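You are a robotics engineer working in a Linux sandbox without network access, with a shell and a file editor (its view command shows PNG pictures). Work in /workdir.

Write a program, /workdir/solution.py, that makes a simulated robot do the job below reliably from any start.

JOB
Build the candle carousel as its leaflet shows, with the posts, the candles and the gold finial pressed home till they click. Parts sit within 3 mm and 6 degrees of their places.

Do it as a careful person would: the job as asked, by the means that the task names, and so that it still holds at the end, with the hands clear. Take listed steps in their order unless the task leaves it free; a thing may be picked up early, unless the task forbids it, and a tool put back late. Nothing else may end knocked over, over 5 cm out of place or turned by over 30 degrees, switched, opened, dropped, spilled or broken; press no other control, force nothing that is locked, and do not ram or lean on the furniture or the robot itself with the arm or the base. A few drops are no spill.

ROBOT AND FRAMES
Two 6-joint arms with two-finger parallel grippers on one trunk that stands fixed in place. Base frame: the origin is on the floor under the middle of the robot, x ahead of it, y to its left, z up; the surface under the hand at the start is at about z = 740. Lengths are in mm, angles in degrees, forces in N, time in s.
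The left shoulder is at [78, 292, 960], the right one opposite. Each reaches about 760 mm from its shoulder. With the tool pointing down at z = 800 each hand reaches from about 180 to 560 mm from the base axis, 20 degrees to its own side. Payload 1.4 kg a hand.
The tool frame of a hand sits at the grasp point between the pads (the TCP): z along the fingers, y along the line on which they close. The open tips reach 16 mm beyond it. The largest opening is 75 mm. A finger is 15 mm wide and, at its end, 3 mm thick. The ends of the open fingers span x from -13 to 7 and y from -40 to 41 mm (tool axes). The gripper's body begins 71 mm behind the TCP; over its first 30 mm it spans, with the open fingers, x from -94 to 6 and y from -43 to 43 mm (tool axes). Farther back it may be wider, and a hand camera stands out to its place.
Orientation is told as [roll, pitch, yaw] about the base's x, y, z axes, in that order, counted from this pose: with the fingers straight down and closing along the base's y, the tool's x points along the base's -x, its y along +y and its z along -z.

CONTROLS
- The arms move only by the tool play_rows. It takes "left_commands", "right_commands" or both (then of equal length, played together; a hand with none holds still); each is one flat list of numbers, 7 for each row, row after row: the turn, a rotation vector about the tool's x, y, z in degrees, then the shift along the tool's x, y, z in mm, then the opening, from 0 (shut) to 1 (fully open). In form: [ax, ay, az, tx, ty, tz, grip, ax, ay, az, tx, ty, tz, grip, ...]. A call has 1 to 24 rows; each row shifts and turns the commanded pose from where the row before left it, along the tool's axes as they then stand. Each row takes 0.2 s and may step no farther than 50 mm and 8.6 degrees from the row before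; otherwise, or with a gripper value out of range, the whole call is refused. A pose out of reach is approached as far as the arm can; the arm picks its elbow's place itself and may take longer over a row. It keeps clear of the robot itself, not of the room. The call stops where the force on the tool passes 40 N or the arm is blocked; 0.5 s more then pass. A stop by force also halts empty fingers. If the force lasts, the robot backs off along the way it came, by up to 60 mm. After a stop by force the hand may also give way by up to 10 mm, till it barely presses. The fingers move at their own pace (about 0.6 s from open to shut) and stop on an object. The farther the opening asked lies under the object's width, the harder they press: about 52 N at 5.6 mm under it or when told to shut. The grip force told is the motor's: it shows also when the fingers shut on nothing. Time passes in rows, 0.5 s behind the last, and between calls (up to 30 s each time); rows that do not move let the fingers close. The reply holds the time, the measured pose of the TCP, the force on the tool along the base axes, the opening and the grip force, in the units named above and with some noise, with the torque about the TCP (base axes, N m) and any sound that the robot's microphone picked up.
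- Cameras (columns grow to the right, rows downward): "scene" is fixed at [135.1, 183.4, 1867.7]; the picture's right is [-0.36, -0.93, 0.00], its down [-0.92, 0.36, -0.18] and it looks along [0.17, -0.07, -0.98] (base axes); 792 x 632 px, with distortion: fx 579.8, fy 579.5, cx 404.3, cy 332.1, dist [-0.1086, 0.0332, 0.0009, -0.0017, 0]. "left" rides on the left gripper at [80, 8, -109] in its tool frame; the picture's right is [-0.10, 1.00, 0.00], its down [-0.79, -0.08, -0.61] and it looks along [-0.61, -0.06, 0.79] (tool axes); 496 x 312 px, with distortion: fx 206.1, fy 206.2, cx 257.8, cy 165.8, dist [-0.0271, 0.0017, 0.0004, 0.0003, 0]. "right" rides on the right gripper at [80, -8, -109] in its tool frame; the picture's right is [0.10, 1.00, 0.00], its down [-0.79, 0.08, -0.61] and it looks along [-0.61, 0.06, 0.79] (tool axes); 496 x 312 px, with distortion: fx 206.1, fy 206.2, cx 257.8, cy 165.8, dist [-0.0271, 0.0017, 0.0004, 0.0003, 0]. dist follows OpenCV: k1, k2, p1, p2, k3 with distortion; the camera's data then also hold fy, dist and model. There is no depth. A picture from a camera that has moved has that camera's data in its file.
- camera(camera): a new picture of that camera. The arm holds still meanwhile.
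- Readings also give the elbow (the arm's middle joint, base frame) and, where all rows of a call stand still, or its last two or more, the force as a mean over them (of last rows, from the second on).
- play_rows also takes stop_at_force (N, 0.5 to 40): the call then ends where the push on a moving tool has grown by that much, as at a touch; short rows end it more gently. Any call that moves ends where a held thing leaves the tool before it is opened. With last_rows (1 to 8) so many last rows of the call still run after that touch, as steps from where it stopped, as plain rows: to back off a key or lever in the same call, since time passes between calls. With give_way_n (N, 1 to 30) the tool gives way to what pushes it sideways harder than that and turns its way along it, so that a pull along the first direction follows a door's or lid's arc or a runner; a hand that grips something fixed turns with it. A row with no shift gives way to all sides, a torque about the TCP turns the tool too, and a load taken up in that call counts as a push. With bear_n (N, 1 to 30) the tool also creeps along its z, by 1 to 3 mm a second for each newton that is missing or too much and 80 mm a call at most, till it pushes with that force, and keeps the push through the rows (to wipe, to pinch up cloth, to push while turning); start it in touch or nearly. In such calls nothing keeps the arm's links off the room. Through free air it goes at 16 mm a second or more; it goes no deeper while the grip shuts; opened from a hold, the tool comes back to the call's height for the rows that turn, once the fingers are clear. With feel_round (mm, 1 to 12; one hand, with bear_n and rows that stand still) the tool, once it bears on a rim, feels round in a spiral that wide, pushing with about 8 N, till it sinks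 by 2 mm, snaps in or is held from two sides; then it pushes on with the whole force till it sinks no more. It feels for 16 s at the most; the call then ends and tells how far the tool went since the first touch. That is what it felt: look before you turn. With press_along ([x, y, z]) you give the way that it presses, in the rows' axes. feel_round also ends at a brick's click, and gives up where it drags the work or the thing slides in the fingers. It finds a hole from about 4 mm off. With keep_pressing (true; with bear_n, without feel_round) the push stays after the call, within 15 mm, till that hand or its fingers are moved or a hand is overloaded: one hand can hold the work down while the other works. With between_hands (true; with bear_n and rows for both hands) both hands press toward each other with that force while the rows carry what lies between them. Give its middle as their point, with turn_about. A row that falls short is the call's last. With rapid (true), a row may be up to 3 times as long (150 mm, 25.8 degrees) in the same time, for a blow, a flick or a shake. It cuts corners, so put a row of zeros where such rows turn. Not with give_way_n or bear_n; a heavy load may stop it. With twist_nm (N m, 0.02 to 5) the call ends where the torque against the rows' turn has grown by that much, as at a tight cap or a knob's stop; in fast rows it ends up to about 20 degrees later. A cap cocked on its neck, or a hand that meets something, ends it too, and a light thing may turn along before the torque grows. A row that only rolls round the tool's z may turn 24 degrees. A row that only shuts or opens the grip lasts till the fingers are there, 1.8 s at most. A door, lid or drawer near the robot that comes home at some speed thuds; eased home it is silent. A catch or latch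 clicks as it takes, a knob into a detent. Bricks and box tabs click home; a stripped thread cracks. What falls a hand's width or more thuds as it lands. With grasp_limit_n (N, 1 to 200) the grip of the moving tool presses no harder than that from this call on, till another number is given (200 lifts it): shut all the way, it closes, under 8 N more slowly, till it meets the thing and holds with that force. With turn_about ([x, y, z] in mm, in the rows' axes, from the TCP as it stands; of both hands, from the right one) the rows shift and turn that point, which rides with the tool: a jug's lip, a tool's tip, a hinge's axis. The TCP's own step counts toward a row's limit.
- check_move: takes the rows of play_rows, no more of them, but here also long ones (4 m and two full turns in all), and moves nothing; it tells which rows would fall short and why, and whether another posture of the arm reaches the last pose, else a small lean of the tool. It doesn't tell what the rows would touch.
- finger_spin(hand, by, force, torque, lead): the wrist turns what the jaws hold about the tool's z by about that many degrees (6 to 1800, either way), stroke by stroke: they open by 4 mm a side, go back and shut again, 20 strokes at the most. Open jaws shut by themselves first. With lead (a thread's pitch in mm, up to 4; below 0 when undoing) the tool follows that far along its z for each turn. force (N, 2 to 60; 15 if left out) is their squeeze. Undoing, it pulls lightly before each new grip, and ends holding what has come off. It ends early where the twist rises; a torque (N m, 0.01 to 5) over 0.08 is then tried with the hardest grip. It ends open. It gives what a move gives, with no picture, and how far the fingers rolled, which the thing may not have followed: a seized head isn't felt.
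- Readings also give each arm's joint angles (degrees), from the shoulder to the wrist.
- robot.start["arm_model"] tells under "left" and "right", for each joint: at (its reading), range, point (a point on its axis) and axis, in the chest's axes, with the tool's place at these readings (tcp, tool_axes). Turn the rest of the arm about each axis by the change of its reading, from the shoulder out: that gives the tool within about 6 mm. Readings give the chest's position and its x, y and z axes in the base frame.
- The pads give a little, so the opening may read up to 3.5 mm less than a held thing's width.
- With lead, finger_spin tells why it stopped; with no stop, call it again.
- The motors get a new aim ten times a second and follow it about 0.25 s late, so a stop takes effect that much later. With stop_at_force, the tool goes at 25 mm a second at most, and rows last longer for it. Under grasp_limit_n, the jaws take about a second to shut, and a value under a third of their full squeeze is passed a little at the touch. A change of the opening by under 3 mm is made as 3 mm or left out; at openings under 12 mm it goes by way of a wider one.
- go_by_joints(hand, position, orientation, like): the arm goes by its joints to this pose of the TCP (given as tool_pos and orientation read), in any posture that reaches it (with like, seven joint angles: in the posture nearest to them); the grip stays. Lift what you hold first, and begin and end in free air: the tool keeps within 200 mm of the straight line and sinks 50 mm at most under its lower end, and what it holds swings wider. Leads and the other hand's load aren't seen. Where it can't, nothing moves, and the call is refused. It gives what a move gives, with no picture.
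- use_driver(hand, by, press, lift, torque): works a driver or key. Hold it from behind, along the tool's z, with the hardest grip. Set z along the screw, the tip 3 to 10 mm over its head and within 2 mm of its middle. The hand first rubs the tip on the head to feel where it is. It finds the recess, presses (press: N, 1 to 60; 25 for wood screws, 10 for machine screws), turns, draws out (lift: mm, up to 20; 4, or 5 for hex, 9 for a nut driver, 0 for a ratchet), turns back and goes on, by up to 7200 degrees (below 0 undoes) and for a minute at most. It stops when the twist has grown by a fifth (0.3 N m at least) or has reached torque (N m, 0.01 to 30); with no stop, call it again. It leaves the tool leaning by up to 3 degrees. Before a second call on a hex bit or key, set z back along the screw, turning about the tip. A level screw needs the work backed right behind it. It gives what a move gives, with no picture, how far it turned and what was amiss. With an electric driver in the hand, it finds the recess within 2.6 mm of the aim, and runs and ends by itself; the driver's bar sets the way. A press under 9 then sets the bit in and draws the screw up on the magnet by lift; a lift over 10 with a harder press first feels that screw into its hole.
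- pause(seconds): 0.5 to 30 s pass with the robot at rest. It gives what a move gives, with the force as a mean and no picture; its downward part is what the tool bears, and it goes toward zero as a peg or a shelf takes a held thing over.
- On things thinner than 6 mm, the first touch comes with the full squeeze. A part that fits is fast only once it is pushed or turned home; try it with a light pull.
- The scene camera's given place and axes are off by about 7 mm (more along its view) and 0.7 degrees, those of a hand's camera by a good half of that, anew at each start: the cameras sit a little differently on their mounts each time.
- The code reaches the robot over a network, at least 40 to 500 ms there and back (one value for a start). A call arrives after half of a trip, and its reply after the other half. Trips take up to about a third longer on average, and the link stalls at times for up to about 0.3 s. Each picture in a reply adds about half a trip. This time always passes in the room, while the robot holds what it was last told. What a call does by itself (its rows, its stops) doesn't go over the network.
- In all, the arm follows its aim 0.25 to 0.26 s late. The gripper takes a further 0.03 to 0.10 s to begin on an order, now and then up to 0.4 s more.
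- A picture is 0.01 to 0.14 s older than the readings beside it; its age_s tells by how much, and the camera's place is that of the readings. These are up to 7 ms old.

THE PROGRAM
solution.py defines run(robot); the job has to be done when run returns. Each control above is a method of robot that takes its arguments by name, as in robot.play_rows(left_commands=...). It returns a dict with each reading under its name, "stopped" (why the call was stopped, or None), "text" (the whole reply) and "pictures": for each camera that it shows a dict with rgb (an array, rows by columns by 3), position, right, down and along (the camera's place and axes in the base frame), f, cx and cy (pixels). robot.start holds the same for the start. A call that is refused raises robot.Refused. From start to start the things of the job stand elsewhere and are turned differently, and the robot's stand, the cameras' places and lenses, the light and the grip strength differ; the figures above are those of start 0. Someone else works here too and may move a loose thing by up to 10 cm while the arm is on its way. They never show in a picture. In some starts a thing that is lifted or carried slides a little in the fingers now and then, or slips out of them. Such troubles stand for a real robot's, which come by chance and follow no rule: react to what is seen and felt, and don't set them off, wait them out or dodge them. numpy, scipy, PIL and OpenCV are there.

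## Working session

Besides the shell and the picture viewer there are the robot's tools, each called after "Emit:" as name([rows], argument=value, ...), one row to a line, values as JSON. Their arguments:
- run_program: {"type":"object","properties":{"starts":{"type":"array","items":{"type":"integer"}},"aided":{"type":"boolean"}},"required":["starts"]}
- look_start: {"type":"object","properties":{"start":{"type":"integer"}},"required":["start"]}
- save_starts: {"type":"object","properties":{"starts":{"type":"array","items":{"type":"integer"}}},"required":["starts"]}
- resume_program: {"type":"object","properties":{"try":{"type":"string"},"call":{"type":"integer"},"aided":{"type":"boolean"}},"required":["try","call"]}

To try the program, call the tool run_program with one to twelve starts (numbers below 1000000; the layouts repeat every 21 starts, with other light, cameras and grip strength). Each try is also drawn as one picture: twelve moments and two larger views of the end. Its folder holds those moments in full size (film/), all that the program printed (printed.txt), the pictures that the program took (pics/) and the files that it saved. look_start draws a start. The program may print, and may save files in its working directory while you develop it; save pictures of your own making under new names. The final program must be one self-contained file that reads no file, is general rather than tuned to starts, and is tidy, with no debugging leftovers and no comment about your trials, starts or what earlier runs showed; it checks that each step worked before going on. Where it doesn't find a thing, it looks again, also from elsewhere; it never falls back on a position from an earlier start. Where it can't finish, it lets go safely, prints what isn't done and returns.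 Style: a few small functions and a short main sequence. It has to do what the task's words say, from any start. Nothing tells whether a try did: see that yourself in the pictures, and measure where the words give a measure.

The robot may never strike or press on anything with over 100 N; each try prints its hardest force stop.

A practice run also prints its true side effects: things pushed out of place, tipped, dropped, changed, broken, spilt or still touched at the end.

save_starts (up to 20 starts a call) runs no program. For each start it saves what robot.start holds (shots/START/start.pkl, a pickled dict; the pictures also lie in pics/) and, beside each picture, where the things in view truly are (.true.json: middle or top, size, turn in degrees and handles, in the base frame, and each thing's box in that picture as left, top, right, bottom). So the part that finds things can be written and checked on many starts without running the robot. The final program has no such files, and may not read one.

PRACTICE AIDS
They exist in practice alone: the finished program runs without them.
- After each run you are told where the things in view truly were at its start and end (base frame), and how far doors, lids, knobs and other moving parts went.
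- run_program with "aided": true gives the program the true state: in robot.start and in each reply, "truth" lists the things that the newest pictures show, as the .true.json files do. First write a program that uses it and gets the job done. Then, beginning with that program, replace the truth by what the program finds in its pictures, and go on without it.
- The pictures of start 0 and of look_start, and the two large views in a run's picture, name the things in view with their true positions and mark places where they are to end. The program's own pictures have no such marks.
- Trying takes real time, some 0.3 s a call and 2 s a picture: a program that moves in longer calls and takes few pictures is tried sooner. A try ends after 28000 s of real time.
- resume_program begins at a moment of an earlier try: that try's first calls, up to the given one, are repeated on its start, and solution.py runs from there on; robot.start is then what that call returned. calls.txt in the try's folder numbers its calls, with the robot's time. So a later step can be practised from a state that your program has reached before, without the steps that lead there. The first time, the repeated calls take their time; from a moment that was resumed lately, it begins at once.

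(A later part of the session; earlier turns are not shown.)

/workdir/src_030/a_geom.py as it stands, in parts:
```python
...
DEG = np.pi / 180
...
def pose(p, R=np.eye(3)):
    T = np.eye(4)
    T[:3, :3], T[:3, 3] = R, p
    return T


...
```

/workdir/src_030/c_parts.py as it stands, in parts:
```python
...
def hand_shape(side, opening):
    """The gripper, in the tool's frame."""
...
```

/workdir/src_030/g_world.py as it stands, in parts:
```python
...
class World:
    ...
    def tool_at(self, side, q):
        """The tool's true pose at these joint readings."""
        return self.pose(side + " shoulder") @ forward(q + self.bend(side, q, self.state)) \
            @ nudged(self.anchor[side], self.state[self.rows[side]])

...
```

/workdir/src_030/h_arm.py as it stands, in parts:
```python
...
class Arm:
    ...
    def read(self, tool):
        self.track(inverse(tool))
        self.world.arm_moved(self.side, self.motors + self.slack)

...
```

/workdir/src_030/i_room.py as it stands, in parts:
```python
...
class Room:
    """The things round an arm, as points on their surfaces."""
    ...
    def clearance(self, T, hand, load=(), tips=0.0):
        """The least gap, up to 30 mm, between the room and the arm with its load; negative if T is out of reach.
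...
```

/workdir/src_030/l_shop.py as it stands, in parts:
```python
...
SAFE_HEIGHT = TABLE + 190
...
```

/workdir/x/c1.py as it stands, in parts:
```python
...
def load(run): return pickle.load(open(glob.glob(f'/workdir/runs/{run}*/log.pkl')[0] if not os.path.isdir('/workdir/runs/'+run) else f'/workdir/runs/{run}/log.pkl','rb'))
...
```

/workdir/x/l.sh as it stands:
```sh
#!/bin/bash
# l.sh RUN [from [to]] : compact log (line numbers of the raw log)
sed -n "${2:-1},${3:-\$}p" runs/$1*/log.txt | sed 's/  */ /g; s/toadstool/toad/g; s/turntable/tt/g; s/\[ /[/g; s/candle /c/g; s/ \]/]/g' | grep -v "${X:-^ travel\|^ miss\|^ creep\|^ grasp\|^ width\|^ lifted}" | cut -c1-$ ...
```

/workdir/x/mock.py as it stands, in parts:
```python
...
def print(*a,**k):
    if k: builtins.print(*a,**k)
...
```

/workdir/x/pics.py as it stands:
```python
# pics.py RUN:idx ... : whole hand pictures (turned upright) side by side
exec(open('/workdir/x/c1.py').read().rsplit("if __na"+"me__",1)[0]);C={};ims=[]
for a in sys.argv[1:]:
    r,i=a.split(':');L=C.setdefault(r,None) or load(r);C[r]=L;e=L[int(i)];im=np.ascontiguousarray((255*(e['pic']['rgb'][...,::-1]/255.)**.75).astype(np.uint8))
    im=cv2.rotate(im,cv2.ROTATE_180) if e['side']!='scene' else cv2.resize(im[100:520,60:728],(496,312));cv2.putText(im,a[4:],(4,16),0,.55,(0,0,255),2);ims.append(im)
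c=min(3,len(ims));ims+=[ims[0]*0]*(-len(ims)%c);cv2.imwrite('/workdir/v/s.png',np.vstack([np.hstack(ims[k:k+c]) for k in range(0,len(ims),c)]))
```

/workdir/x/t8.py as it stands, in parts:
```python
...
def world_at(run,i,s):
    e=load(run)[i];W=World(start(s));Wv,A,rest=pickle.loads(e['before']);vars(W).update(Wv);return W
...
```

```bash
cd /workdir && cat x/c1.py | head -30; python3 x/c1.py 030_start224 base,bridge,turntable,tree,fan 122 134 2>&1 | cut -c1-260; python3 x/pics.py 030_start224:124 030_start224:129 030_start224:130 030_start224:131 030_start224:132 030_start224:136
```

```text
# c1.py RUN name first last : believed minus true place of things in the logged looks, in the frame of the viewing direction
exec(open('/workdir/x/dev.py').read())
NAMES={'carousel base':'base','carousel turntable':'turntable','wooden fir tree':'tree','wooden toadstool':'toadstool','green bridge':'bridge','carousel fan wheel':'fan','turned post':'post','red carousel candle':'candle','gold finial':'finial','drilled storage block':'block'}
MID=dict(base=28.3,turntable=89.3,tree=31.5,toadstool=23.3,bridge=6.8,fan=12,post=73,candle=33,finial=17,block=11.4)
def load(run): return pickle.load(open(glob.glob(f'/workdir/runs/{run}*/log.pkl')[0] if not os.path.isdir('/workdir/runs/'+run) else f'/workdir/runs/{run}/log.pkl','rb'))
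def true_of(e,n):
    p=carry(e['poses'][n],[0,0,MID[kind(n)]]);T=e['truth'];T=T['things'] if isinstance(T,dict) else T
    c=[t for t in T or () if NAMES.get(t['name'])==kind(n)]
    if not c: return None,None
    t=min(c,key=lambda t:np.linalg.norm(t['centre']-p));return p-t['centre'],t
if __name__=='__main__':
    L=load(sys.argv[1]);names=[a.replace('_',' ') for a in sys.argv[2].split(',')]
    for i in range(int(sys.argv[3]),int(sys.argv[4])+1):
        e=L[i];a=e['cam'][:3,2];R=rz(np.arctan2(a[1],a[0]));out=[]
        for n in names:
            if n in e['poses']:
                d,t=true_of(e,n)
                if t: out.append(f"{n[:4]} {np.round(d@R,1)} {t['centre']} y{t['yaw']:.0f} t{t.get('tilt',0):.0f}")
        print(i,' | '.join(out))
122 base [ 2.  -1.6  0.4] [456.0, 72.0, 768.0] y95 t0 | brid [ 2.6 -1.9  0.1] [456.0, 72.0, 897.0] y-85 t0 | turn [ 2.3 -1.9 -0.1] [455.0, 73.0, 855.0] y-42 t0 | tree [ 2.2 -2.9  0.5] [488.0, 66.0, 805.0] y-90 t0 | fan [ 2.2 -1.9  0.3] [455.0, 73.0, 923.0] y84
123 base [-1.7 -1.9  0.4] [456.0, 72.0, 768.0] y95 t0 | brid [-2.  -2.6  0. ] [456.0, 72.0, 897.0] y-85 t0 | turn [-2.  -2.6 -0.2] [455.0, 73.0, 855.0] y-42 t0 | tree [-2.8 -2.2  0.3] [488.0, 66.0, 805.0] y-90 t0 | fan [-2.  -2.5  0. ] [455.0, 73.0, 923.0] y84
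124 base [ 0.3 -2.5  0.4] [456.0, 72.0, 768.0] y95 t0 | brid [ 0.8 -3.2 -0. ] [456.0, 72.0, 897.0] y-85 t0 | turn [ 0.7 -3.2 -0. ] [455.0, 73.0, 855.0] y-42 t0 | fan [ 0.6 -3.1  0.1] [455.0, 73.0, 923.0] y84 t1
125 base [-1.9 -1.8  0.4] [456.0, 72.0, 768.0] y95 t0 | brid [-2.1 -2.5 -0. ] [456.0, 72.0, 897.0] y-85 t0 | turn [-2.2 -2.4  0. ] [455.0, 73.0, 855.0] y-42 t0 | fan [-2.2 -2.3  0.2] [455.0, 73.0, 923.0] y84 t1
126 base [-1.9 -1.8  0.4] [456.0, 72.0, 768.0] y95 t0 | brid [-2.1 -2.5 -0. ] [456.0, 72.0, 897.0] y-85 t0 | turn [-2.2 -2.4  0. ] [455.0, 73.0, 855.0] y-42 t0 | fan [-2.2 -2.3  0.2] [455.0, 73.0, 923.0] y84 t1
127 base [-1.9 -1.8  0.4] [456.0, 72.0, 768.0] y95 t0 | brid [-2.1 -2.5 -0. ] [456.0, 72.0, 897.0] y-85 t0 | turn [-2.2 -2.5  0. ] [455.0, 73.0, 855.0] y-42 t0 | fan [-2.2 -2.3  0.2] [455.0, 73.0, 923.0] y84 t1
128 base [ 1.2 -2.3  0.4] [456.0, 72.0, 768.0] y95 t0 | brid [ 1.9 -2.7 -0. ] [456.0, 72.0, 897.0] y-85 t0 | turn [ 1.8 -2.7  0. ] [455.0, 73.0, 855.0] y-42 t0 | fan [ 1.6 -2.7  0.2] [455.0, 73.0, 923.0] y84 t1
129 base [ 2.  -3.9  0.4] [456.0, 72.0, 768.0] y95 t0 | brid [ 2.7 -4.4 -0. ] [456.0, 72.0, 897.0] y-85 t0 | turn [ 2.6 -4.4  0. ] [455.0, 73.0, 855.0] y-42 t0 | fan [ 2.5 -4.4  0.2] [455.0, 73.0, 923.0] y84 t1
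130 base [-2.9 -2.9  0.4] [456.0, 72.0, 768.0] y95 t0 | brid [-3.1 -3.6  0. ] [456.0, 72.0, 897.0] y-85 t0 | turn [-3.1 -3.6  0. ] [455.0, 73.0, 855.0] y-42 t0 | fan [-3.1 -3.4  0.2] [455.0, 73.0, 923.0] y84 t1
131 base [ 2.6 -3.2 -0. ] [418.0, 46.0, 768.0] y118 t0 | brid [ 5.3  3.  -8.5] [413.0, 42.0, 905.0] y-57 t7 | turn [ 3.3 -0.1 -1.4] [415.0, 44.0, 856.0] y-18 t2 | tree [-30.4 -15.6 -19.2] [449.0, 52.0, 807.0] y-65 t2 | fan [ 3.1  3.2 -2.2] [413.0, 41.0, 925.0]
132 base [ 1.  -3.6  0.1] [418.0, 46.0, 768.0] y118 t0 | turn [ 2.5 -3.9 -1.3] [415.0, 44.0, 856.0] y-18 t2 | tree [ 1.7 -4.  -0.7] [449.0, 52.0, 807.0] y-65 t2 | fan [ 2.8 -2.9 -1.8] [413.0, 41.0, 925.0] y117 t5
133 base [-3.2 -2.   0.2] [418.0, 46.0, 768.0] y118 t0 | turn [-3.1 -2.7 -1.1] [415.0, 44.0, 856.0] y-18 t2 | tree [-3.4 -2.4 -0.4] [449.0, 52.0, 807.0] y-65 t2 | fan [-2.4 -1.8 -1.4] [413.0, 41.0, 925.0] y117 t5
134 base [ 2.4 -2.8  0.2] [418.0, 46.0, 768.0] y118 t0 | turn [ 3.2 -2.6 -1.1] [415.0, 44.0, 856.0] y-18 t2 | tree [ 2.9 -3.  -0.4] [449.0, 52.0, 807.0] y-65 t2 | fan [ 3.3 -1.9 -1.4] [413.0, 41.0, 925.0] y117 t5
```

View /workdir/v/s.png

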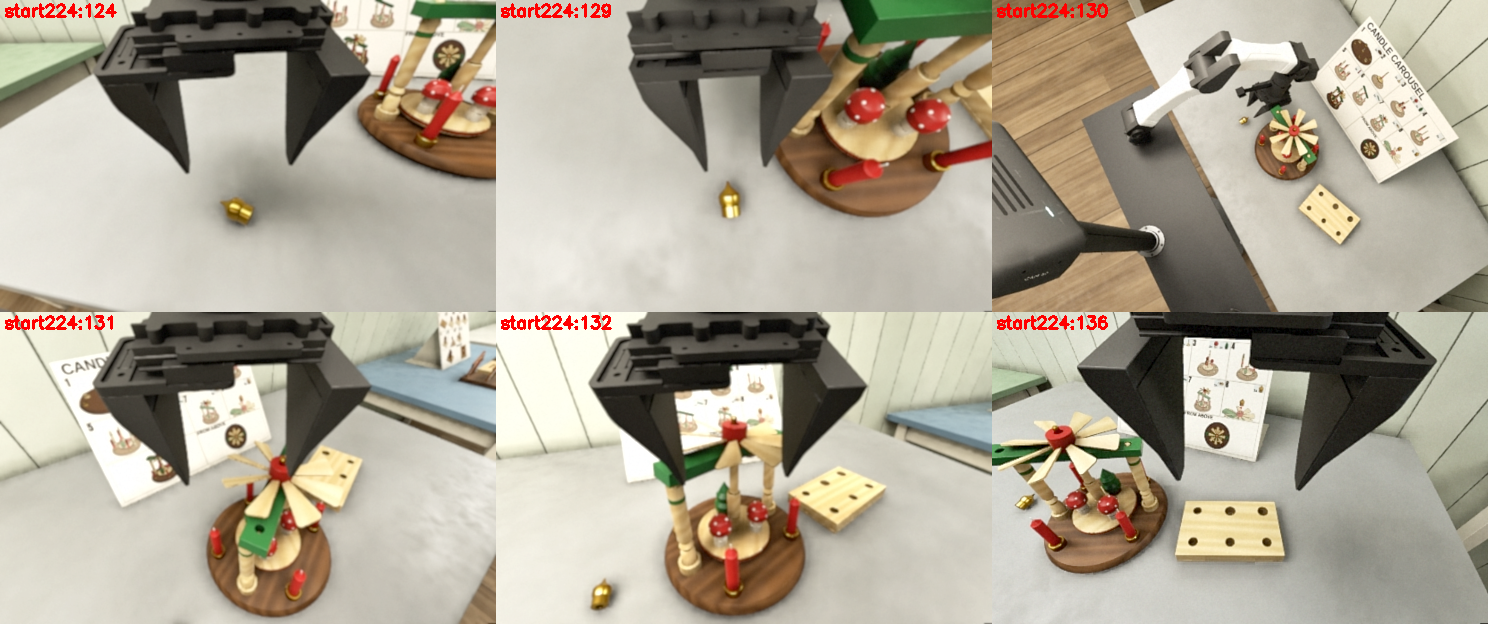

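```bash
cd /workdir && cat x/aid.py | head -70; sed -n 1,5p runs/030_start224/calls.txt; awk '$0 ~ /t *= *8[45-6][0-9]|8[4-6][0-9]\.[0-9] s/' runs/030_start224/calls.txt | head -30
```

```text
import pickle, time, sys
np.set_printoptions(precision=2,suppress=True,linewidth=170)
NAMES={'carousel base':'base','carousel turntable':'turntable','wooden fir tree':'tree','wooden toadstool':'toadstool','green bridge':'bridge','carousel fan wheel':'fan','turned post':'post','red carousel candle':'candle','gold finial':'finial','drilled storage block':'block'}
LOG=[]
def put_truth(world,things,sd=.4):
    n={}
    for t in things:
        k=NAMES.get(t['name'])
        if not k: continue
        n[k]=n.get(k,0)+1;name=k+(f' {n[k]}' if k in('toadstool','post','candle') else '')
        if k=='finial':
            R=rz(t['yaw']*DEG)@ry(-t['tilt']*DEG);T=pose(np.array(t['centre'])-17*R[:,2],R)
        else: T=pose(t['centre'][:2]+[745 if k in('post','candle') else 740],rz((t['yaw']+30*(k=='turntable'))*DEG))
        world.put(name,None,T,doubts([sd,sd,.3],.1,.4))
def dump(name='log.pkl'): pickle.dump(LOG,open(name,'wb'))
class Spy:
    def __init__(s,robot): s.r=robot;s.start=robot.start;s.last=None;s.n=0
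    def __getattr__(s,k):
        f=getattr(s.r,k)
        def g(**kw):
            s.last=f(**kw);s.n+=1
            h=heard(s.last)
            if (s.last.get('t') or 0)>2000: raise Overtime()
            if k=='camera' and 'heard' in h or 'thud' in h or 'left the' in h: log('   !!',h)
            return s.last
        return g
def D(v): return v/doubts(1,1,1)
def log(*words): print(*words,flush=True,file=open('log.txt','a'))
def view_pose(world,side,P,dist,yaw,tilt,elev):
    R=facing(yaw,tilt);ray=rz(yaw)@[np.cos(elev),0,-np.sin(elev)]
    return pose(P-dist*ray-R@world.relative(side,side+' camera')[:3,3],R)
def heard(r): return ' / '.join(l for l in r['text'].split('\n') if not l.startswith(('left_','right_','chest','t:','stops so far','left joints','right joints')))
def freeze(S):
    W={k:v for k,v in vars(S.world).items() if k!='hands'}
    A={s:{k:v for k,v in vars(a).items() if k not in('robot','world','reply')} for s,a in S.arms.items()}
    return pickle.dumps((W,A,{k:v for k,v in vars(S).items() if k not in('robot','world','arms')}))
def thaw(S,blob):
    W,A,rest=pickle.loads(blob);vars(S.world).update(W);vars(S).update(rest)
    for s,a in S.arms.items(): vars(a).update(A[s]);S.world.hands[s]=hand_shape(s,round(a.width*4)/4)
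def snap(S,side,tag,**k):
    W=S.world;cam=side+' camera';r=S.robot.last
    LOG.append(dict(tag=tag,side=side,pic=r['pictures'][side],truth=r.get('truth'),t=r.get('t'),call=S.robot.n,tints=list(W.tints[side]),cam=W.pose(cam),poses={n:W.pose(n) for n in W.things()+list(SIDES)},parents=dict(W.parent),opening={s:W.hands[s].extent[:4,1].max()*-2 for s in SIDES},**k))
1 0.9 s go_by_joints
2 1.7 s go_by_joints
3 1.8 s camera
4 18.7 s play_rows
5 21.3 s play_rows
412 841.1 s play_rows
413 841.2 s camera
414 842.3 s play_rows
415 844.5 s play_rows
416 844.6 s camera
417 849.4 s play_rows
418 849.5 s camera
419 852.5 s play_rows
420 853.5 s play_rows
421 854.5 s play_rows
422 857.7 s play_rows
423 857.8 s camera
424 858.0 s camera
425 861.9 s play_rows
426 862.0 s camera
```

```bash
cd /workdir && cat > x/t30.py <<'E'
exec(open('/workdir/x/t8.py').read().split("if __name__=='__main__':\n    W=")[0])
L=load('030_start224');W=world_at('030_start224',130,14);W2=world_at('030_start224',131,14)
side='left';a=W.pose(side);qa=W.joints[side];qb=W2.joints[side];b=W.tool_at(side,qb)
print(qa/DEG,qb/DEG,a[:3,3],b[:3,3])
room=Room(W,side,max(a[0,3],b[0,3])+35,SAFE_HEIGHT);room0=Room(W,side,max(a[0,3],b[0,3])+35)
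for o in (42,75):
  hand=hand_shape(side,o);print('opening',o)
  for s in np.linspace(0,1,21):
    T=W.tool_at(side,qa+s*(qb-qa));print('%.2f'%s,T[:3,3].round(),'%.1f %.1f'%(room.clearance(T,hand),room0.clearance(T,hand)),end=' | ')
  print()
E
python3 x/t30.py
```

```text
[ -9.08  56.46 -25.27 -10.18  -4.67  12.4 ] [-28.92  20.3  -14.96 -17.77  -0.26   4.09] [409.97 217.88 818.96] [384.85 114.08 996.01]
opening 42
0.00 [410. 218. 819.] -125.6 9.6 | 0.05 [412. 212. 828.] -117.1 2.9 | 0.10 [413. 207. 836.] -108.5 -3.6 | 0.15 [414. 201. 845.] -99.9 -3.9 | 0.20 [415. 195. 854.] -91.1 -6.1 | 0.25 [415. 190. 863.] -82.3 -4.5 | 0.30 [415. 184. 871.] -73.5 -4.3 | 0.35 [415. 179. 880.] -64.6 -2.5 | 0.40 [414. 173. 889.] -55.6 -2.4 | 0.45 [413. 167. 898.] -46.6 4.1 | 0.50 [412. 162. 907.] -37.8 5.1 | 0.55 [411. 157. 916.] -29.0 3.6 | 0.60 [409. 151. 925.] -20.2 3.9 | 0.65 [407. 146. 934.] -11.4 3.6 | 0.70 [405. 141. 943.] -2.5 6.2 | 0.75 [402. 136. 952.] 6.3 14.7 | 0.80 [399. 132. 961.] 15.2 23.8 | 0.85 [396. 127. 970.] 24.0 30.0 | 0.90 [392. 122. 978.] 30.0 30.0 | 0.95 [389. 118. 987.] 30.0 30.0 | 1.00 [385. 114. 996.] 30.0 30.0 | 
opening 75
0.00 [410. 218. 819.] -125.6 1.1 | 0.05 [412. 212. 828.] -117.2 -3.8 | 0.10 [413. 207. 836.] -108.6 -3.9 | 0.15 [414. 201. 845.] -100.0 -6.2 | 0.20 [415. 195. 854.] -91.3 -6.3 | 0.25 [415. 190. 863.] -82.6 -5.3 | 0.30 [415. 184. 871.] -73.8 -6.1 | 0.35 [415. 179. 880.] -64.9 -3.1 | 0.40 [414. 173. 889.] -55.9 -4.0 | 0.45 [413. 167. 898.] -46.9 -2.8 | 0.50 [412. 162. 907.] -38.1 -1.1 | 0.55 [411. 157. 916.] -29.3 -1.0 | 0.60 [409. 151. 925.] -20.4 -0.5 | 0.65 [407. 146. 934.] -11.6 5.4 | 0.70 [405. 141. 943.] -2.7 11.3 | 0.75 [402. 136. 952.] 6.2 17.6 | 0.80 [399. 132. 961.] 15.1 25.4 | 0.85 [396. 127. 970.] 24.0 30.0 | 0.90 [392. 122. 978.]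 30.0 30.0 | 0.95 [389. 118. 987.] 30.0 30.0 | 1.00 [385. 114. 996.] 30.0 30.0 | 
```

```bash
cd /workdir && n=$(grep -n "^finial" runs/030_start223/log.txt | head -1 | cut -d: -f1); X="^ miss\|^ creep\|^ grasp\|^ width\|^ travel" W=150 x/l.sh 030_start223 $((n-6)) $((n+105))
```

```text
 seated fan [0.03 0.27 0.03 -0.71 0.72 0.18] clicked False True
 survey scene 117 base 0.84, block 0.91, tt 0.33, bridge 0.79, c2 1.00, fan 0.73
 survey left 118 base 0.85, block 0.97, tt 0.66, bridge 0.00, post 2 0.88, c3 0.81, toad 1 0.69, tree 0.82
 search bridge 0.00 base [492.01 18.77 897.03]
 search finial 0.81 None [320.25 199. 750.75]
finial 106 left 84 t 811.6
 look 119 finial 0.80 2.4/0.6
 look 120 finial 0.86 0.5/0.3
 lifted 20.1 askew 0 
 look 121 finial 0.85 1.5/1.5
 in hand [-1.35 0.12 -0.63 -0.04 0.39 0.35]
 look 122 finial 0.69 0.1/0.1
 look 123 finial 0.43 0.0/0.0
 survey scene 124 base 0.77, block 0.94, tt 0.32, post 1 0.07, post 2 0.31, c1 0.97, c2 1.00, c3 0.88, c4 0.83, fan 0.80, tree 1.00
 search bridge 0.00 0 0
 survey left 125 base 0.74, block 0.87, finial 0.62, tt 0.46, post 1 0.79, post 2 0.47, c1 0.76, c2 0.68, c3 0.70, fan 0.79, toad 1 0.43, toad 2 0.77,
 spin of tt 0 0.65 next 0.30
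 search bridge 0.30 base [501.52 -9.63 896.06]
 survey left 126 base 0.80, block 0.99, finial 0.59, tt 0.61, post 1 0.75, post 2 0.56, c1 0.72, c2 0.96, fan 0.78, toad 2 0.64, tree 0.77
 search bridge 0.17 base [501.2 -9.39 896.04]
 survey right 127 base 0.78, block 0.99, finial 0.32, tt 0.57, post 1 0.66, post 2 0.63, c1 0.84, c2 0.86, fan 0.59, toad 2 0.70, tree 0.74
 search finial 0.42 None [369.07 128.72 751.4]
 search bridge 0.39 base [500.94 -9.53 899.82]
 survey scene 128 base 0.76, block 0.90, finial 0.53, tt 0.35, bridge 0.30, c1 0.99, c2 0.93, c3 0.91, c4 0.86, fan 0.73, toad 2 0.58, tree 0.53
 survey left 129 base 0.78, block 0.73, tt 0.67, post 1 0.49, post 2 0.80, c1 0.88, c3 0.97, toad 1 0.61, toad 2 0.71, tree 0.88
 search finial 0.64 None [374.47 128.36 751.39]
finial 100 left 56 t 889.9
 look 130 finial 0.36 0.0/0.0
TROUBLE the finial is not where it was 
 survey left 131 base 0.91, finial 0.35, tt 0.76, bridge 0.00, post 2 0.59, c3 0.83, tree 0.93
 search finial 0.72 None [374.82 127.24 751.23]
 search bridge 0.01 base [501.08 -9.62 895.14]
 survey scene 132 base 0.76, block 0.90, finial 0.70, tt 0.32, post 1 0.10, post 2 0.15, c1 0.99, c2 0.93, c3 0.75, c4 0.85, fan 0.70, toad 2 0.58, tr
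 search bridge 0.00 0 0
 survey scene 133 base 0.75, block 0.92, finial 0.70, tt 0.32, post 1 0.10, post 2 0.17, c1 0.99, c2 0.93, c3 0.73, c4 0.85, fan 0.70, toad 2 0.67, tr
 search bridge 0.00 0 0
 survey right 134 base 0.81, block 0.97, finial 0.32, tt 0.58, post 1 0.64, post 2 0.56, c1 0.87, c2 0.88, c3 0.37, fan 0.81, toad 2 0.89, tree 0.81
 search finial 0.37 None [375.15 126. 751.06]
 search bridge 0.49 base [500.81 -9.84 898.29]
 survey scene 135 base 0.79, block 0.97, finial 0.54, tt 0.35, bridge 0.13, c1 0.99, c3 0.90, fan 0.81
 survey left 136 base 0.81, block 0.92, tt 0.62, post 1 0.48, post 2 0.81, c1 0.92, c3 0.97, toad 1 0.57, toad 2 0.94, tree 0.80
 search finial 0.62 None [374.56 128.1 751.06]
finial 101 left 62 t 943.8
 look 137 finial 0.38 0.0/0.0
TROUBLE the finial is not where it was 
 survey left 138 base 0.95, finial 0.42, tt 0.71, bridge 0.03, post 2 0.68, c3 0.83
 search finial 0.65 None [375.66 127.3 750.98]
 search bridge 0.04 base [500.87 -9.69 894.62]
 survey scene 139 base 0.75, block 0.92, finial 0.71, tt 0.32, post 1 0.10, post 2 0.16, c1 1.00, c2 0.93, c3 0.82, c4 0.85, fan 0.70, toad 2 0.54, tr
 search bridge 0.00 0 0
 survey scene 140 base 0.77, block 0.92, finial 0.71, tt 0.32, post 1 0.10, post 2 0.17, c1 1.00, c2 0.93, c3 0.82, c4 0.85, fan 0.70, toad 2 0.62, tr
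 search bridge 0.00 0 0
 survey right 141 base 0.83, block 1.00, finial 0.33, tt 0.56, post 1 0.59, post 2 0.53, c1 0.83, c2 0.86, c3 0.44, fan 0.78, toad 2 0.81, tree 0.73
 search finial 0.38 None [366.69 125.97 751.16]
 search bridge 0.50 base [500.77 -9.85 898.31]
 survey scene 142 base 0.80, block 0.96, finial 0.64, tt 0.32, bridge 0.13, c1 0.99, c3 0.90, fan 0.82
 survey left 143 base 0.84, block 0.80, tt 0.71, bridge 0.00, post 1 0.60, post 2 0.80, c1 0.93, c3 0.94, toad 1 0.70, toad 2 0.54, tree 0.84
 search bridge 0.00 base [501.24 -10.01 896.94]
 search finial 0.60 None [374.31 128.26 751.33]
finial 98 left 70 t 998.8
 look 144 finial 0.39 0.0/0.0
TROUBLE the finial is not where it was 
 survey left 145 base 0.87, finial 0.36, tt 0.57, post 2 0.41, c3 0.62, toad 1 0.18, tree 0.69
 search finial 0.58 None [375.58 127.41 750.85]
 spin of tt 0 0.42 next 0.10
 search bridge 0.39 None [648.26 -57.71 746.83]
 survey scene 146 base 0.76, block 0.91, bridge 0.04, tt 0.31, post 1 0.10, post 2 0.17, c1 0.99, c2 1.00, c3 0.90, c4 0.80, fan 0.71, toad 2 0.54, tr
 search bridge 0.00 0 0
 survey scene 147 base 0.76, block 0.93, bridge 0.02, tt 0.31, post 1 0.10, post 2 0.16, c1 0.99, c2 0.93, c3 0.90, c4 0.79, fan 0.71, toad 2 0.54, tr
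 search bridge 0.00 0 0
bridge None t 1012.1
TROUBLE no hand can take the bridge to its seat 
 survey left 148 base 0.92, bridge 0.00, finial 0.65, tt 0.43, post 2 0.27, c3 0.85, fan 0.77, toad 1 0.00, tree 0.74
 search bridge 0.21 base [499.1 -10.68 890.76]
 spin of tt 2 0.33 next 0.15
 search bridge 0.21 base [499.11 -10.67 890.79]
 search toad 1 0.02 None [734.98 25.58 754.15]
 survey scene 149 base 0.76, block 0.92, finial 0.73, tt 0.30, post 1 0.10, post 2 0.17, c1 0.99, c2 0.93, c3 0.90, c4 0.69, fan 0.72, tree 0.71
 search bridge 0.00 0 0
 search toad 1 0.10 None None
 survey scene 150 base 0.75, block 0.93, finial 0.71, tt 0.30, post 1 0.10, post 2 0.17, c1 1.00, c2 0.93, c3 0.90, c4 0.86, fan 0.72, tree 0.65
 search bridge 0.00 0 0
 search toad 1 0.00 None None
 survey right 151 base 0.89, block 0.97, finial 0.39, tt 0.49, post 1 0.54, post 2 0.64, c1 0.81, c2 0.80, fan 0.70, toad 2 0.82, tree 0.77
```

```bash
cd /workdir && cat src/k_find.py
```

```text
# ---------------------------------------------------------------- finding things

# How a thing shows from afar: its main paint, the height of that patch on its axis and its size; after how many
# degrees it looks the same when upright; and the tilts at which it can rest.
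Patch = namedtuple("Patch", "paint height size period tilts")
PATCHES = {
    "base": Patch(WALNUT, 16, 55, 180, (0,)),
    "block": Patch(PINE, 20, 45, 180, (0,)),
    "fan": Patch(RED, 22, 10, 45, (0,)),
    "turntable": Patch(PINE, 8, 30, 0, (0, 106)),
    "bridge": Patch(GREEN, 10, 50, 180, (0,)),
    "post": Patch(PINE, 66, 35, 0, (90,)),
    "candle": Patch(RED, 32, 16, 0, (90,)),
    "toadstool": Patch(RED, 36, 10, 0, (0, 77, 160)),
    "tree": Patch(GREEN, 30, 11, 0, (0, 95)),
    "finial": Patch(BRASS, 14, 8, 0, (84, 0)),
}
Guess = namedtuple("Guess", "parent local deviations odds")
ALIKE = np.eye(5)
ALIKE[BRASS, [WALNUT, PINE]] = ALIKE[PINE, BRASS] = 0.7
FIELD = np.mgrid[150:701:4, -640:721:4].transpose(1, 2, 0)
BIG = ["base", "block", "fan", "turntable", "bridge"]
# The radii between which a round thing shows how it is turned.
MARKED = {"base": (60, 98), "turntable": (28, 38), "fan": (0, 80)}
# The score at which a search has found a thing.
SURE = 0.36


def resting(name, tilt, yaw, place, floor=TABLE):
    """The pose of a thing that rests on a level surface, with its patch over place."""
    R = rz(yaw) @ ry(tilt * DEG)
    foot = np.r_[place[:2] - PATCHES[kind(name)].height * R[:2, 2], floor - (SHAPES[kind(name)].extent @ R[2]).min()]
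    return pose(foot, R)


def over_table(picture, eye):
    """A mask over the field of the places that lie within the table as a picture shows it."""
    seen = carry(eye, np.dstack([FIELD, np.full(FIELD.shape[:2], TABLE)]).reshape(-1, 3))
    pixels = picture.project(seen).reshape(FIELD.shape)
    grey = (look_up(picture.paints[PALE], pixels) > 0.5) & (abs(look_up(picture.rgb[..., 1], pixels) - 0.95) < 0.3)
    grey = cv2.erode(np.uint8(grey & picture.inside(pixels)), np.ones((5, 5)))
    if grey.any():
        cv2.fillConvexPoly(grey, cv2.convexHull(cv2.findNonZero(grey)), 1)
    return cv2.dilate(grey, np.ones((13, 13)))


def floors(world, name):
    """The height of what a thing could rest on, over the field; only a part that was handled can be off the table."""
    heights = np.full(FIELD.shape[:2], TABLE)
    for support, radius, top in (("base", 100, 20), ("turntable", 53, 7.5)):
        if name in world.handled and kind(name) not in BIG and support in world.parent:
            P = world.pose(support)
            heights[(np.linalg.norm(FIELD - P[:2, 3], axis=2) < radius) & (P[2, 2] > 0.9)] = P[2, 3] + top
    return heights


def unexplained_patches(world, picture, camera, name):
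    """Places where the picture shows a thing's paint but nothing else is known to be, the strongest first.

    Each comes with the height of the floor under it."""
    patch, eye, floor = PATCHES[kind(name)], inv(world.pose(camera)), floors(world, name)
    level = (resting(name, patch.tilts[0], 0, np.zeros(2), 0) @ [0, 0, patch.height, 1])[2]
    spots = np.dstack([FIELD, floor + level])
    seen = carry(eye, spots.reshape(-1, 3))
    pixels = picture.project(seen)
    paint = look_up(picture.paints[patch.paint], pixels.reshape(FIELD.shape)).ravel()
    paint *= picture.inside(pixels) & (seen[:, 2] > 0.4 * np.linalg.norm(seen, axis=1))
    painted, hidden = np.flatnonzero(paint > 0.05), np.zeros(len(paint), np.uint8)
    sought = [] if world.parent.get(name) else [name, *world.riders(name)]
    far, known, _ = first_hit(world.bodies(camera, *sought), unit(seen[painted]))
    hidden[painted] = np.isin(known, (patch.paint, PLAIN)) | (far < np.linalg.norm(seen[painted], axis=1) + 6)
    hidden = cv2.dilate(hidden.reshape(FIELD.shape[:2]), np.ones((3, 3)))
    paint = paint.reshape(hidden.shape) * (1 - hidden) * over_table(picture, eye)
    near, wide = (gaussian_filter(paint, size / 4, mode="constant") for size in (patch.size, 2 * patch.size))
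    strength = near - wide
    peaks = (strength == maximum_filter(strength, 7)) & (strength > 0.035)
    best = np.argsort(-strength[peaks])[:6]
    return zip(spots[peaks][best], floor[peaks][best])


def seat_guesses(world, name):
    """The free seats and holes in which a part might stand."""
    homes = [(parent, seats) for names, parent, seats in STEPS if name in names and name in world.handled]
    if kind(name) in ("post", "candle"):
        homes.append(("block", [(*slot, 5) for slot in SLOTS]))
    for parent, seats in homes:
        deviations = doubts([0.7, 0.7, 0.4 if parent == "block" else 2], 1, 6 * (name == "fan"))
        for seat, spin in product(seats, (0, 15, 30) if name == "fan" else (0,)):
            if parent in world.parent and not world.occupied(parent, seat):
                yield Guess(parent, pose(seat, rz(spin * DEG)), deviations, 1.5)


def free_guesses(world, picture, camera, name):
    """The poses in which a thing might rest where a picture shows its paint."""
    patch, eye = PATCHES[kind(name)], world.pose(camera)[:3, 3]
    former = turn_of(world.pose(name)[:3, :3])[2] if world.riders(name) else 0
    for spot, floor in unexplained_patches(world, picture, camera, name):
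        for tilt in {*patch.tilts, 0} if name in world.handled else patch.tilts:
            period, spread = 360 if tilt else patch.period, 3 + patch.size / 7
            level = (resting(name, tilt, 0, spot, floor) @ [0, 0, patch.height, 1])[2]
            place = eye + (spot - eye) * (level - eye[2]) / (spot[2] - eye[2])
            deviations = doubts([spread, spread, 0.4], 2 * bool(tilt) + 0.1, 6 * bool(period))
            for yaw in former + (np.arange(0, max(period, 1), 15) - period / 2) * DEG:
                yield Guess(None, resting(name, tilt, yaw, place, floor), deviations,
                            1 if tilt == patch.tilts[0] else 0.95 if name in BIG else 0.8)


def likeness(picture, shape, T, others):
    """How well a shape at pose T in the camera is filled with its paints, and how colourless it is round it."""
    corners = picture.project(carry(T, shape.skin))
    low = np.maximum(corners.min(0) - 6, 0).astype(int)
    high = np.minimum(corners.max(0) + 6, picture.size - 1).astype(int)
    stride = 1 + int((high - low).max()) // 90
    rows, columns = np.mgrid[low[1]:high[1] + 1:stride, low[0]:high[0] + 1:stride]
    rays = picture.rays(np.c_[columns.ravel(), rows.ravel()])
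    far, paint, _ = (v.reshape(*rows.shape, -1)[..., 0] for v in first_hit([(shape, T)], rays))
    other = first_hit(others, rays)[0].reshape(rows.shape)
    inside = (far < other) & (paint < BLACK)
    distance = cv2.distanceTransform(np.uint8((paint < 0) & np.isinf(other)), cv2.DIST_L2, 3) * stride
    ring = (distance > 1.9) & (cv2.distanceTransform(np.uint8(paint < 0), cv2.DIST_L2, 3) * stride < 5 + stride)
    paints = picture.paints[:BLACK, rows, columns]
    filled = (ALIKE[paint[inside]] * paints[:, inside].T).max(1, initial=0).sum() / (inside.sum() + 3)
    return filled, 1 - paints[:, ring].max(0, initial=0).sum() / (ring.sum() + 3)


def search(world, picture, camera, name):
    """Looks for a thing all over a picture, and takes it into the world if it is found. Tells whether it was."""
    shape, eye, from_afar = SHAPES[kind(name)], inv(world.pose(camera)), camera == "scene camera"
    riders = [(world.shape(rider), world.relative(name, rider)) for rider in world.riders(name)]
    fixed = world.bodies(camera, name, *world.riders(name))
    doubted = lru_cache(lambda parent: world.spread(camera, parent))

    def staged(guess):
        frame = eye @ world.pose(guess.parent)
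        axes, lever, T = np.kron(np.eye(2), frame[:3, :3]), np.eye(6), frame @ guess.local
        lever[:3, 3:] = np.cross(np.eye(3), T[:3, 3] - frame[:3, 3]).T
        spread = axes * guess.deviations ** 2 @ axes.T + lever @ doubted(guess.parent) @ lever.T
        return T, spread, fixed + [(rider, T @ L) for rider, L in riders]

    def roughly(guess):
        T, spread, others = staged(guess)
        outline = Outline(picture, shape, T, others, eye[:3, 2], 4.0)
        return slide_to_match(picture, outline, T, spread)[1] if len(outline.points) >= 8 else -1

    def closely(guess):
        fit = fit_outline(picture, shape, *staged(guess), eye[:3, 2])
        others = fit and fixed + [(rider, fit[0] @ L) for rider, L in riders]
        return fit[3] * np.prod(likeness(picture, shape, fit[0], others)) if fit else 0, guess, fit

    def moved(guess, T, angle):
        """The guess, brought to where a fit has ended and turned on the spot."""
        P, height = inv(eye) @ T, PATCHES[kind(name)].height * UP
        R = rz(angle + turn_of(P[:3, :3] @ guess.local[:3, :3].T)[2]) @ guess.local[:3, :3]
        return guess._replace(local=pose(np.r_[(carry(P, height) - R @ height)[:2], guess.local[2, 3]], R))

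    guesses = [] if from_afar else list(seat_guesses(world, name))
    if not from_afar or name in world.handled or kind(name) not in ("post", "candle"):
        guesses += free_guesses(world, picture, camera, name)
    fits, taken = [], Counter()
    for guess in sorted(guesses, key=roughly, reverse=True):
        taken[guess.odds] += 1
        if taken[guess.odds] <= 5:
            fits.append(closely(guess))
    for score, guess, fit in sorted(fits, key=lambda option: -option[0])[:2]:
        if score > 0.12 and guess.parent is None:
            angles = (0, -12, 12) if guess.deviations[5] else (0,)
            fits += [closely(moved(guess, fit[0], angle * DEG)) for angle in angles]
    score, guess, fit = max(fits, key=lambda option: option[0] * option[1].odds * (option[0] > SURE), default=(0, 0, 0))
    log('   search', name, '%.2f' % max(score, *(f[0] for f in fits), 0) if score < SURE else '%.2f' % score, guess and guess[0], fit and carry(inv(eye) @ fit[0], shape.middle))  #D
    if score > SURE:
        world.put(name, guess.parent, guess.local, guess.deviations * ([1] if guess.parent else [20, 20, 1, 1, 1, 3]))
        world.learn(camera, name, *fit[:3])
    return score > SURE


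def find_spin(world, picture, camera, name, span):
    """Finds how a thing has turned about its own axis, by up to span degrees, from what stands out on it."""
    marks = [name] + [rider for rider in world.children(name) if kind(rider) in FIGURES]
    fixed, T = world.bodies(camera, *marks), world.relative(camera, name)
    angles, tallies = np.arange(-span, span + 1, 2.5) * DEG, []
    for angle in angles:
        bodies = [(world.shape(mark), T @ pose([0, 0, 0], rz(angle)) @ world.relative(name, mark)) for mark in marks]
        matches = []
        for body in bodies:
            outline = Outline(picture, *body, fixed + [other for other in bodies if other is not body], spacing=1.5)
            radius = np.hypot(*outline.points[:, :2].T)
            telling = (body is not bodies[0]) | (radius > MARKED[name][0]) & (radius < MARKED[name][1])
            matches += list(outline.contrast(picture, outline.pixels[:, None], 1.5)[0][telling, 0])
        tallies.append((sum(matches) / (len(matches) + 10), len(matches) + 10))
    scores, counts = np.transpose(tallies)
    best = np.argmax((scores - scores.max() / 2) * counts / counts.max() - 0.03 * (angles / angles[-1]) ** 2)
    log('   spin of', name, '%.0f' % (angles[best] / DEG), '%.2f' % scores[best], 'next %.2f' % np.max(scores, where=abs(angles - angles[best]) > 9 * DEG, initial=-1))  #D
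    if scores[best] > 0.15:
        world.anchor[name] = world.anchor[name] @ pose([0, 0, 0], rz(angles[best]))
        world.loosen(name, doubts(0, 0, 2), axes=world.anchor[name][:3, :3])
        for other in set(world.children(name)) - set(marks):
            world.anchor[other] = pose([0, 0, 0], rz(-angles[best])) @ world.anchor[other]
    return scores[best] > 0.15
```

```bash
cd /workdir && cat x/ov.py | head -30; python3 x/pics.py 030_start223:118 030_start223:125 030_start223:130 030_start223:131 030_start223:137 030_start223:143 && cp v/s.png v/s1.png; python3 x/ov.py 030_start223 bridge 118 131 138 143
```

```text
# ov.py RUN name idx... : outline of a thing as believed after the look
exec(open('/workdir/x/t8.py').read().split("if __name__=='__main__':\n    W=")[0])
L=load(sys.argv[1]);n=sys.argv[2].replace('_',' ');ims=[]
for i in map(int,sys.argv[3:]):
    e=L[i];pic=Picture(e['pic'],list(e['tints']));C=inv(e['cam'])
    oth=[(hand_shape(k,round(e['opening'][k]*4)/4) if k in SIDES else SHAPES[kind(k)],C@P) for k,P in e['poses'].items() if k!=n]
    im=draw(pic,SHAPES[kind(n)],C@e['poses'][n],oth,box=380,up=e['cam'][2,:3]);cv2.putText(im,str(i),(4,16),0,.55,(0,0,255),2)
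    o=np.zeros((380,380,3),np.uint8);o[:im.shape[0],:im.shape[1]]=im[:380,:380];ims.append(o)
cv2.imwrite('/workdir/v/s.png',np.hstack(ims))Traceback (most recent call last):
  File "/workdir/x/ov.py", line 7, in <module>
    im=draw(pic,SHAPES[kind(n)],C@e['poses'][n],oth,box=380,up=e['cam'][2,:3]);cv2.putText(im,str(i),(4,16),0,.55,(0,0,255),2)
                                  ~~~~~~~~~~^^^
KeyError: 'bridge'
```

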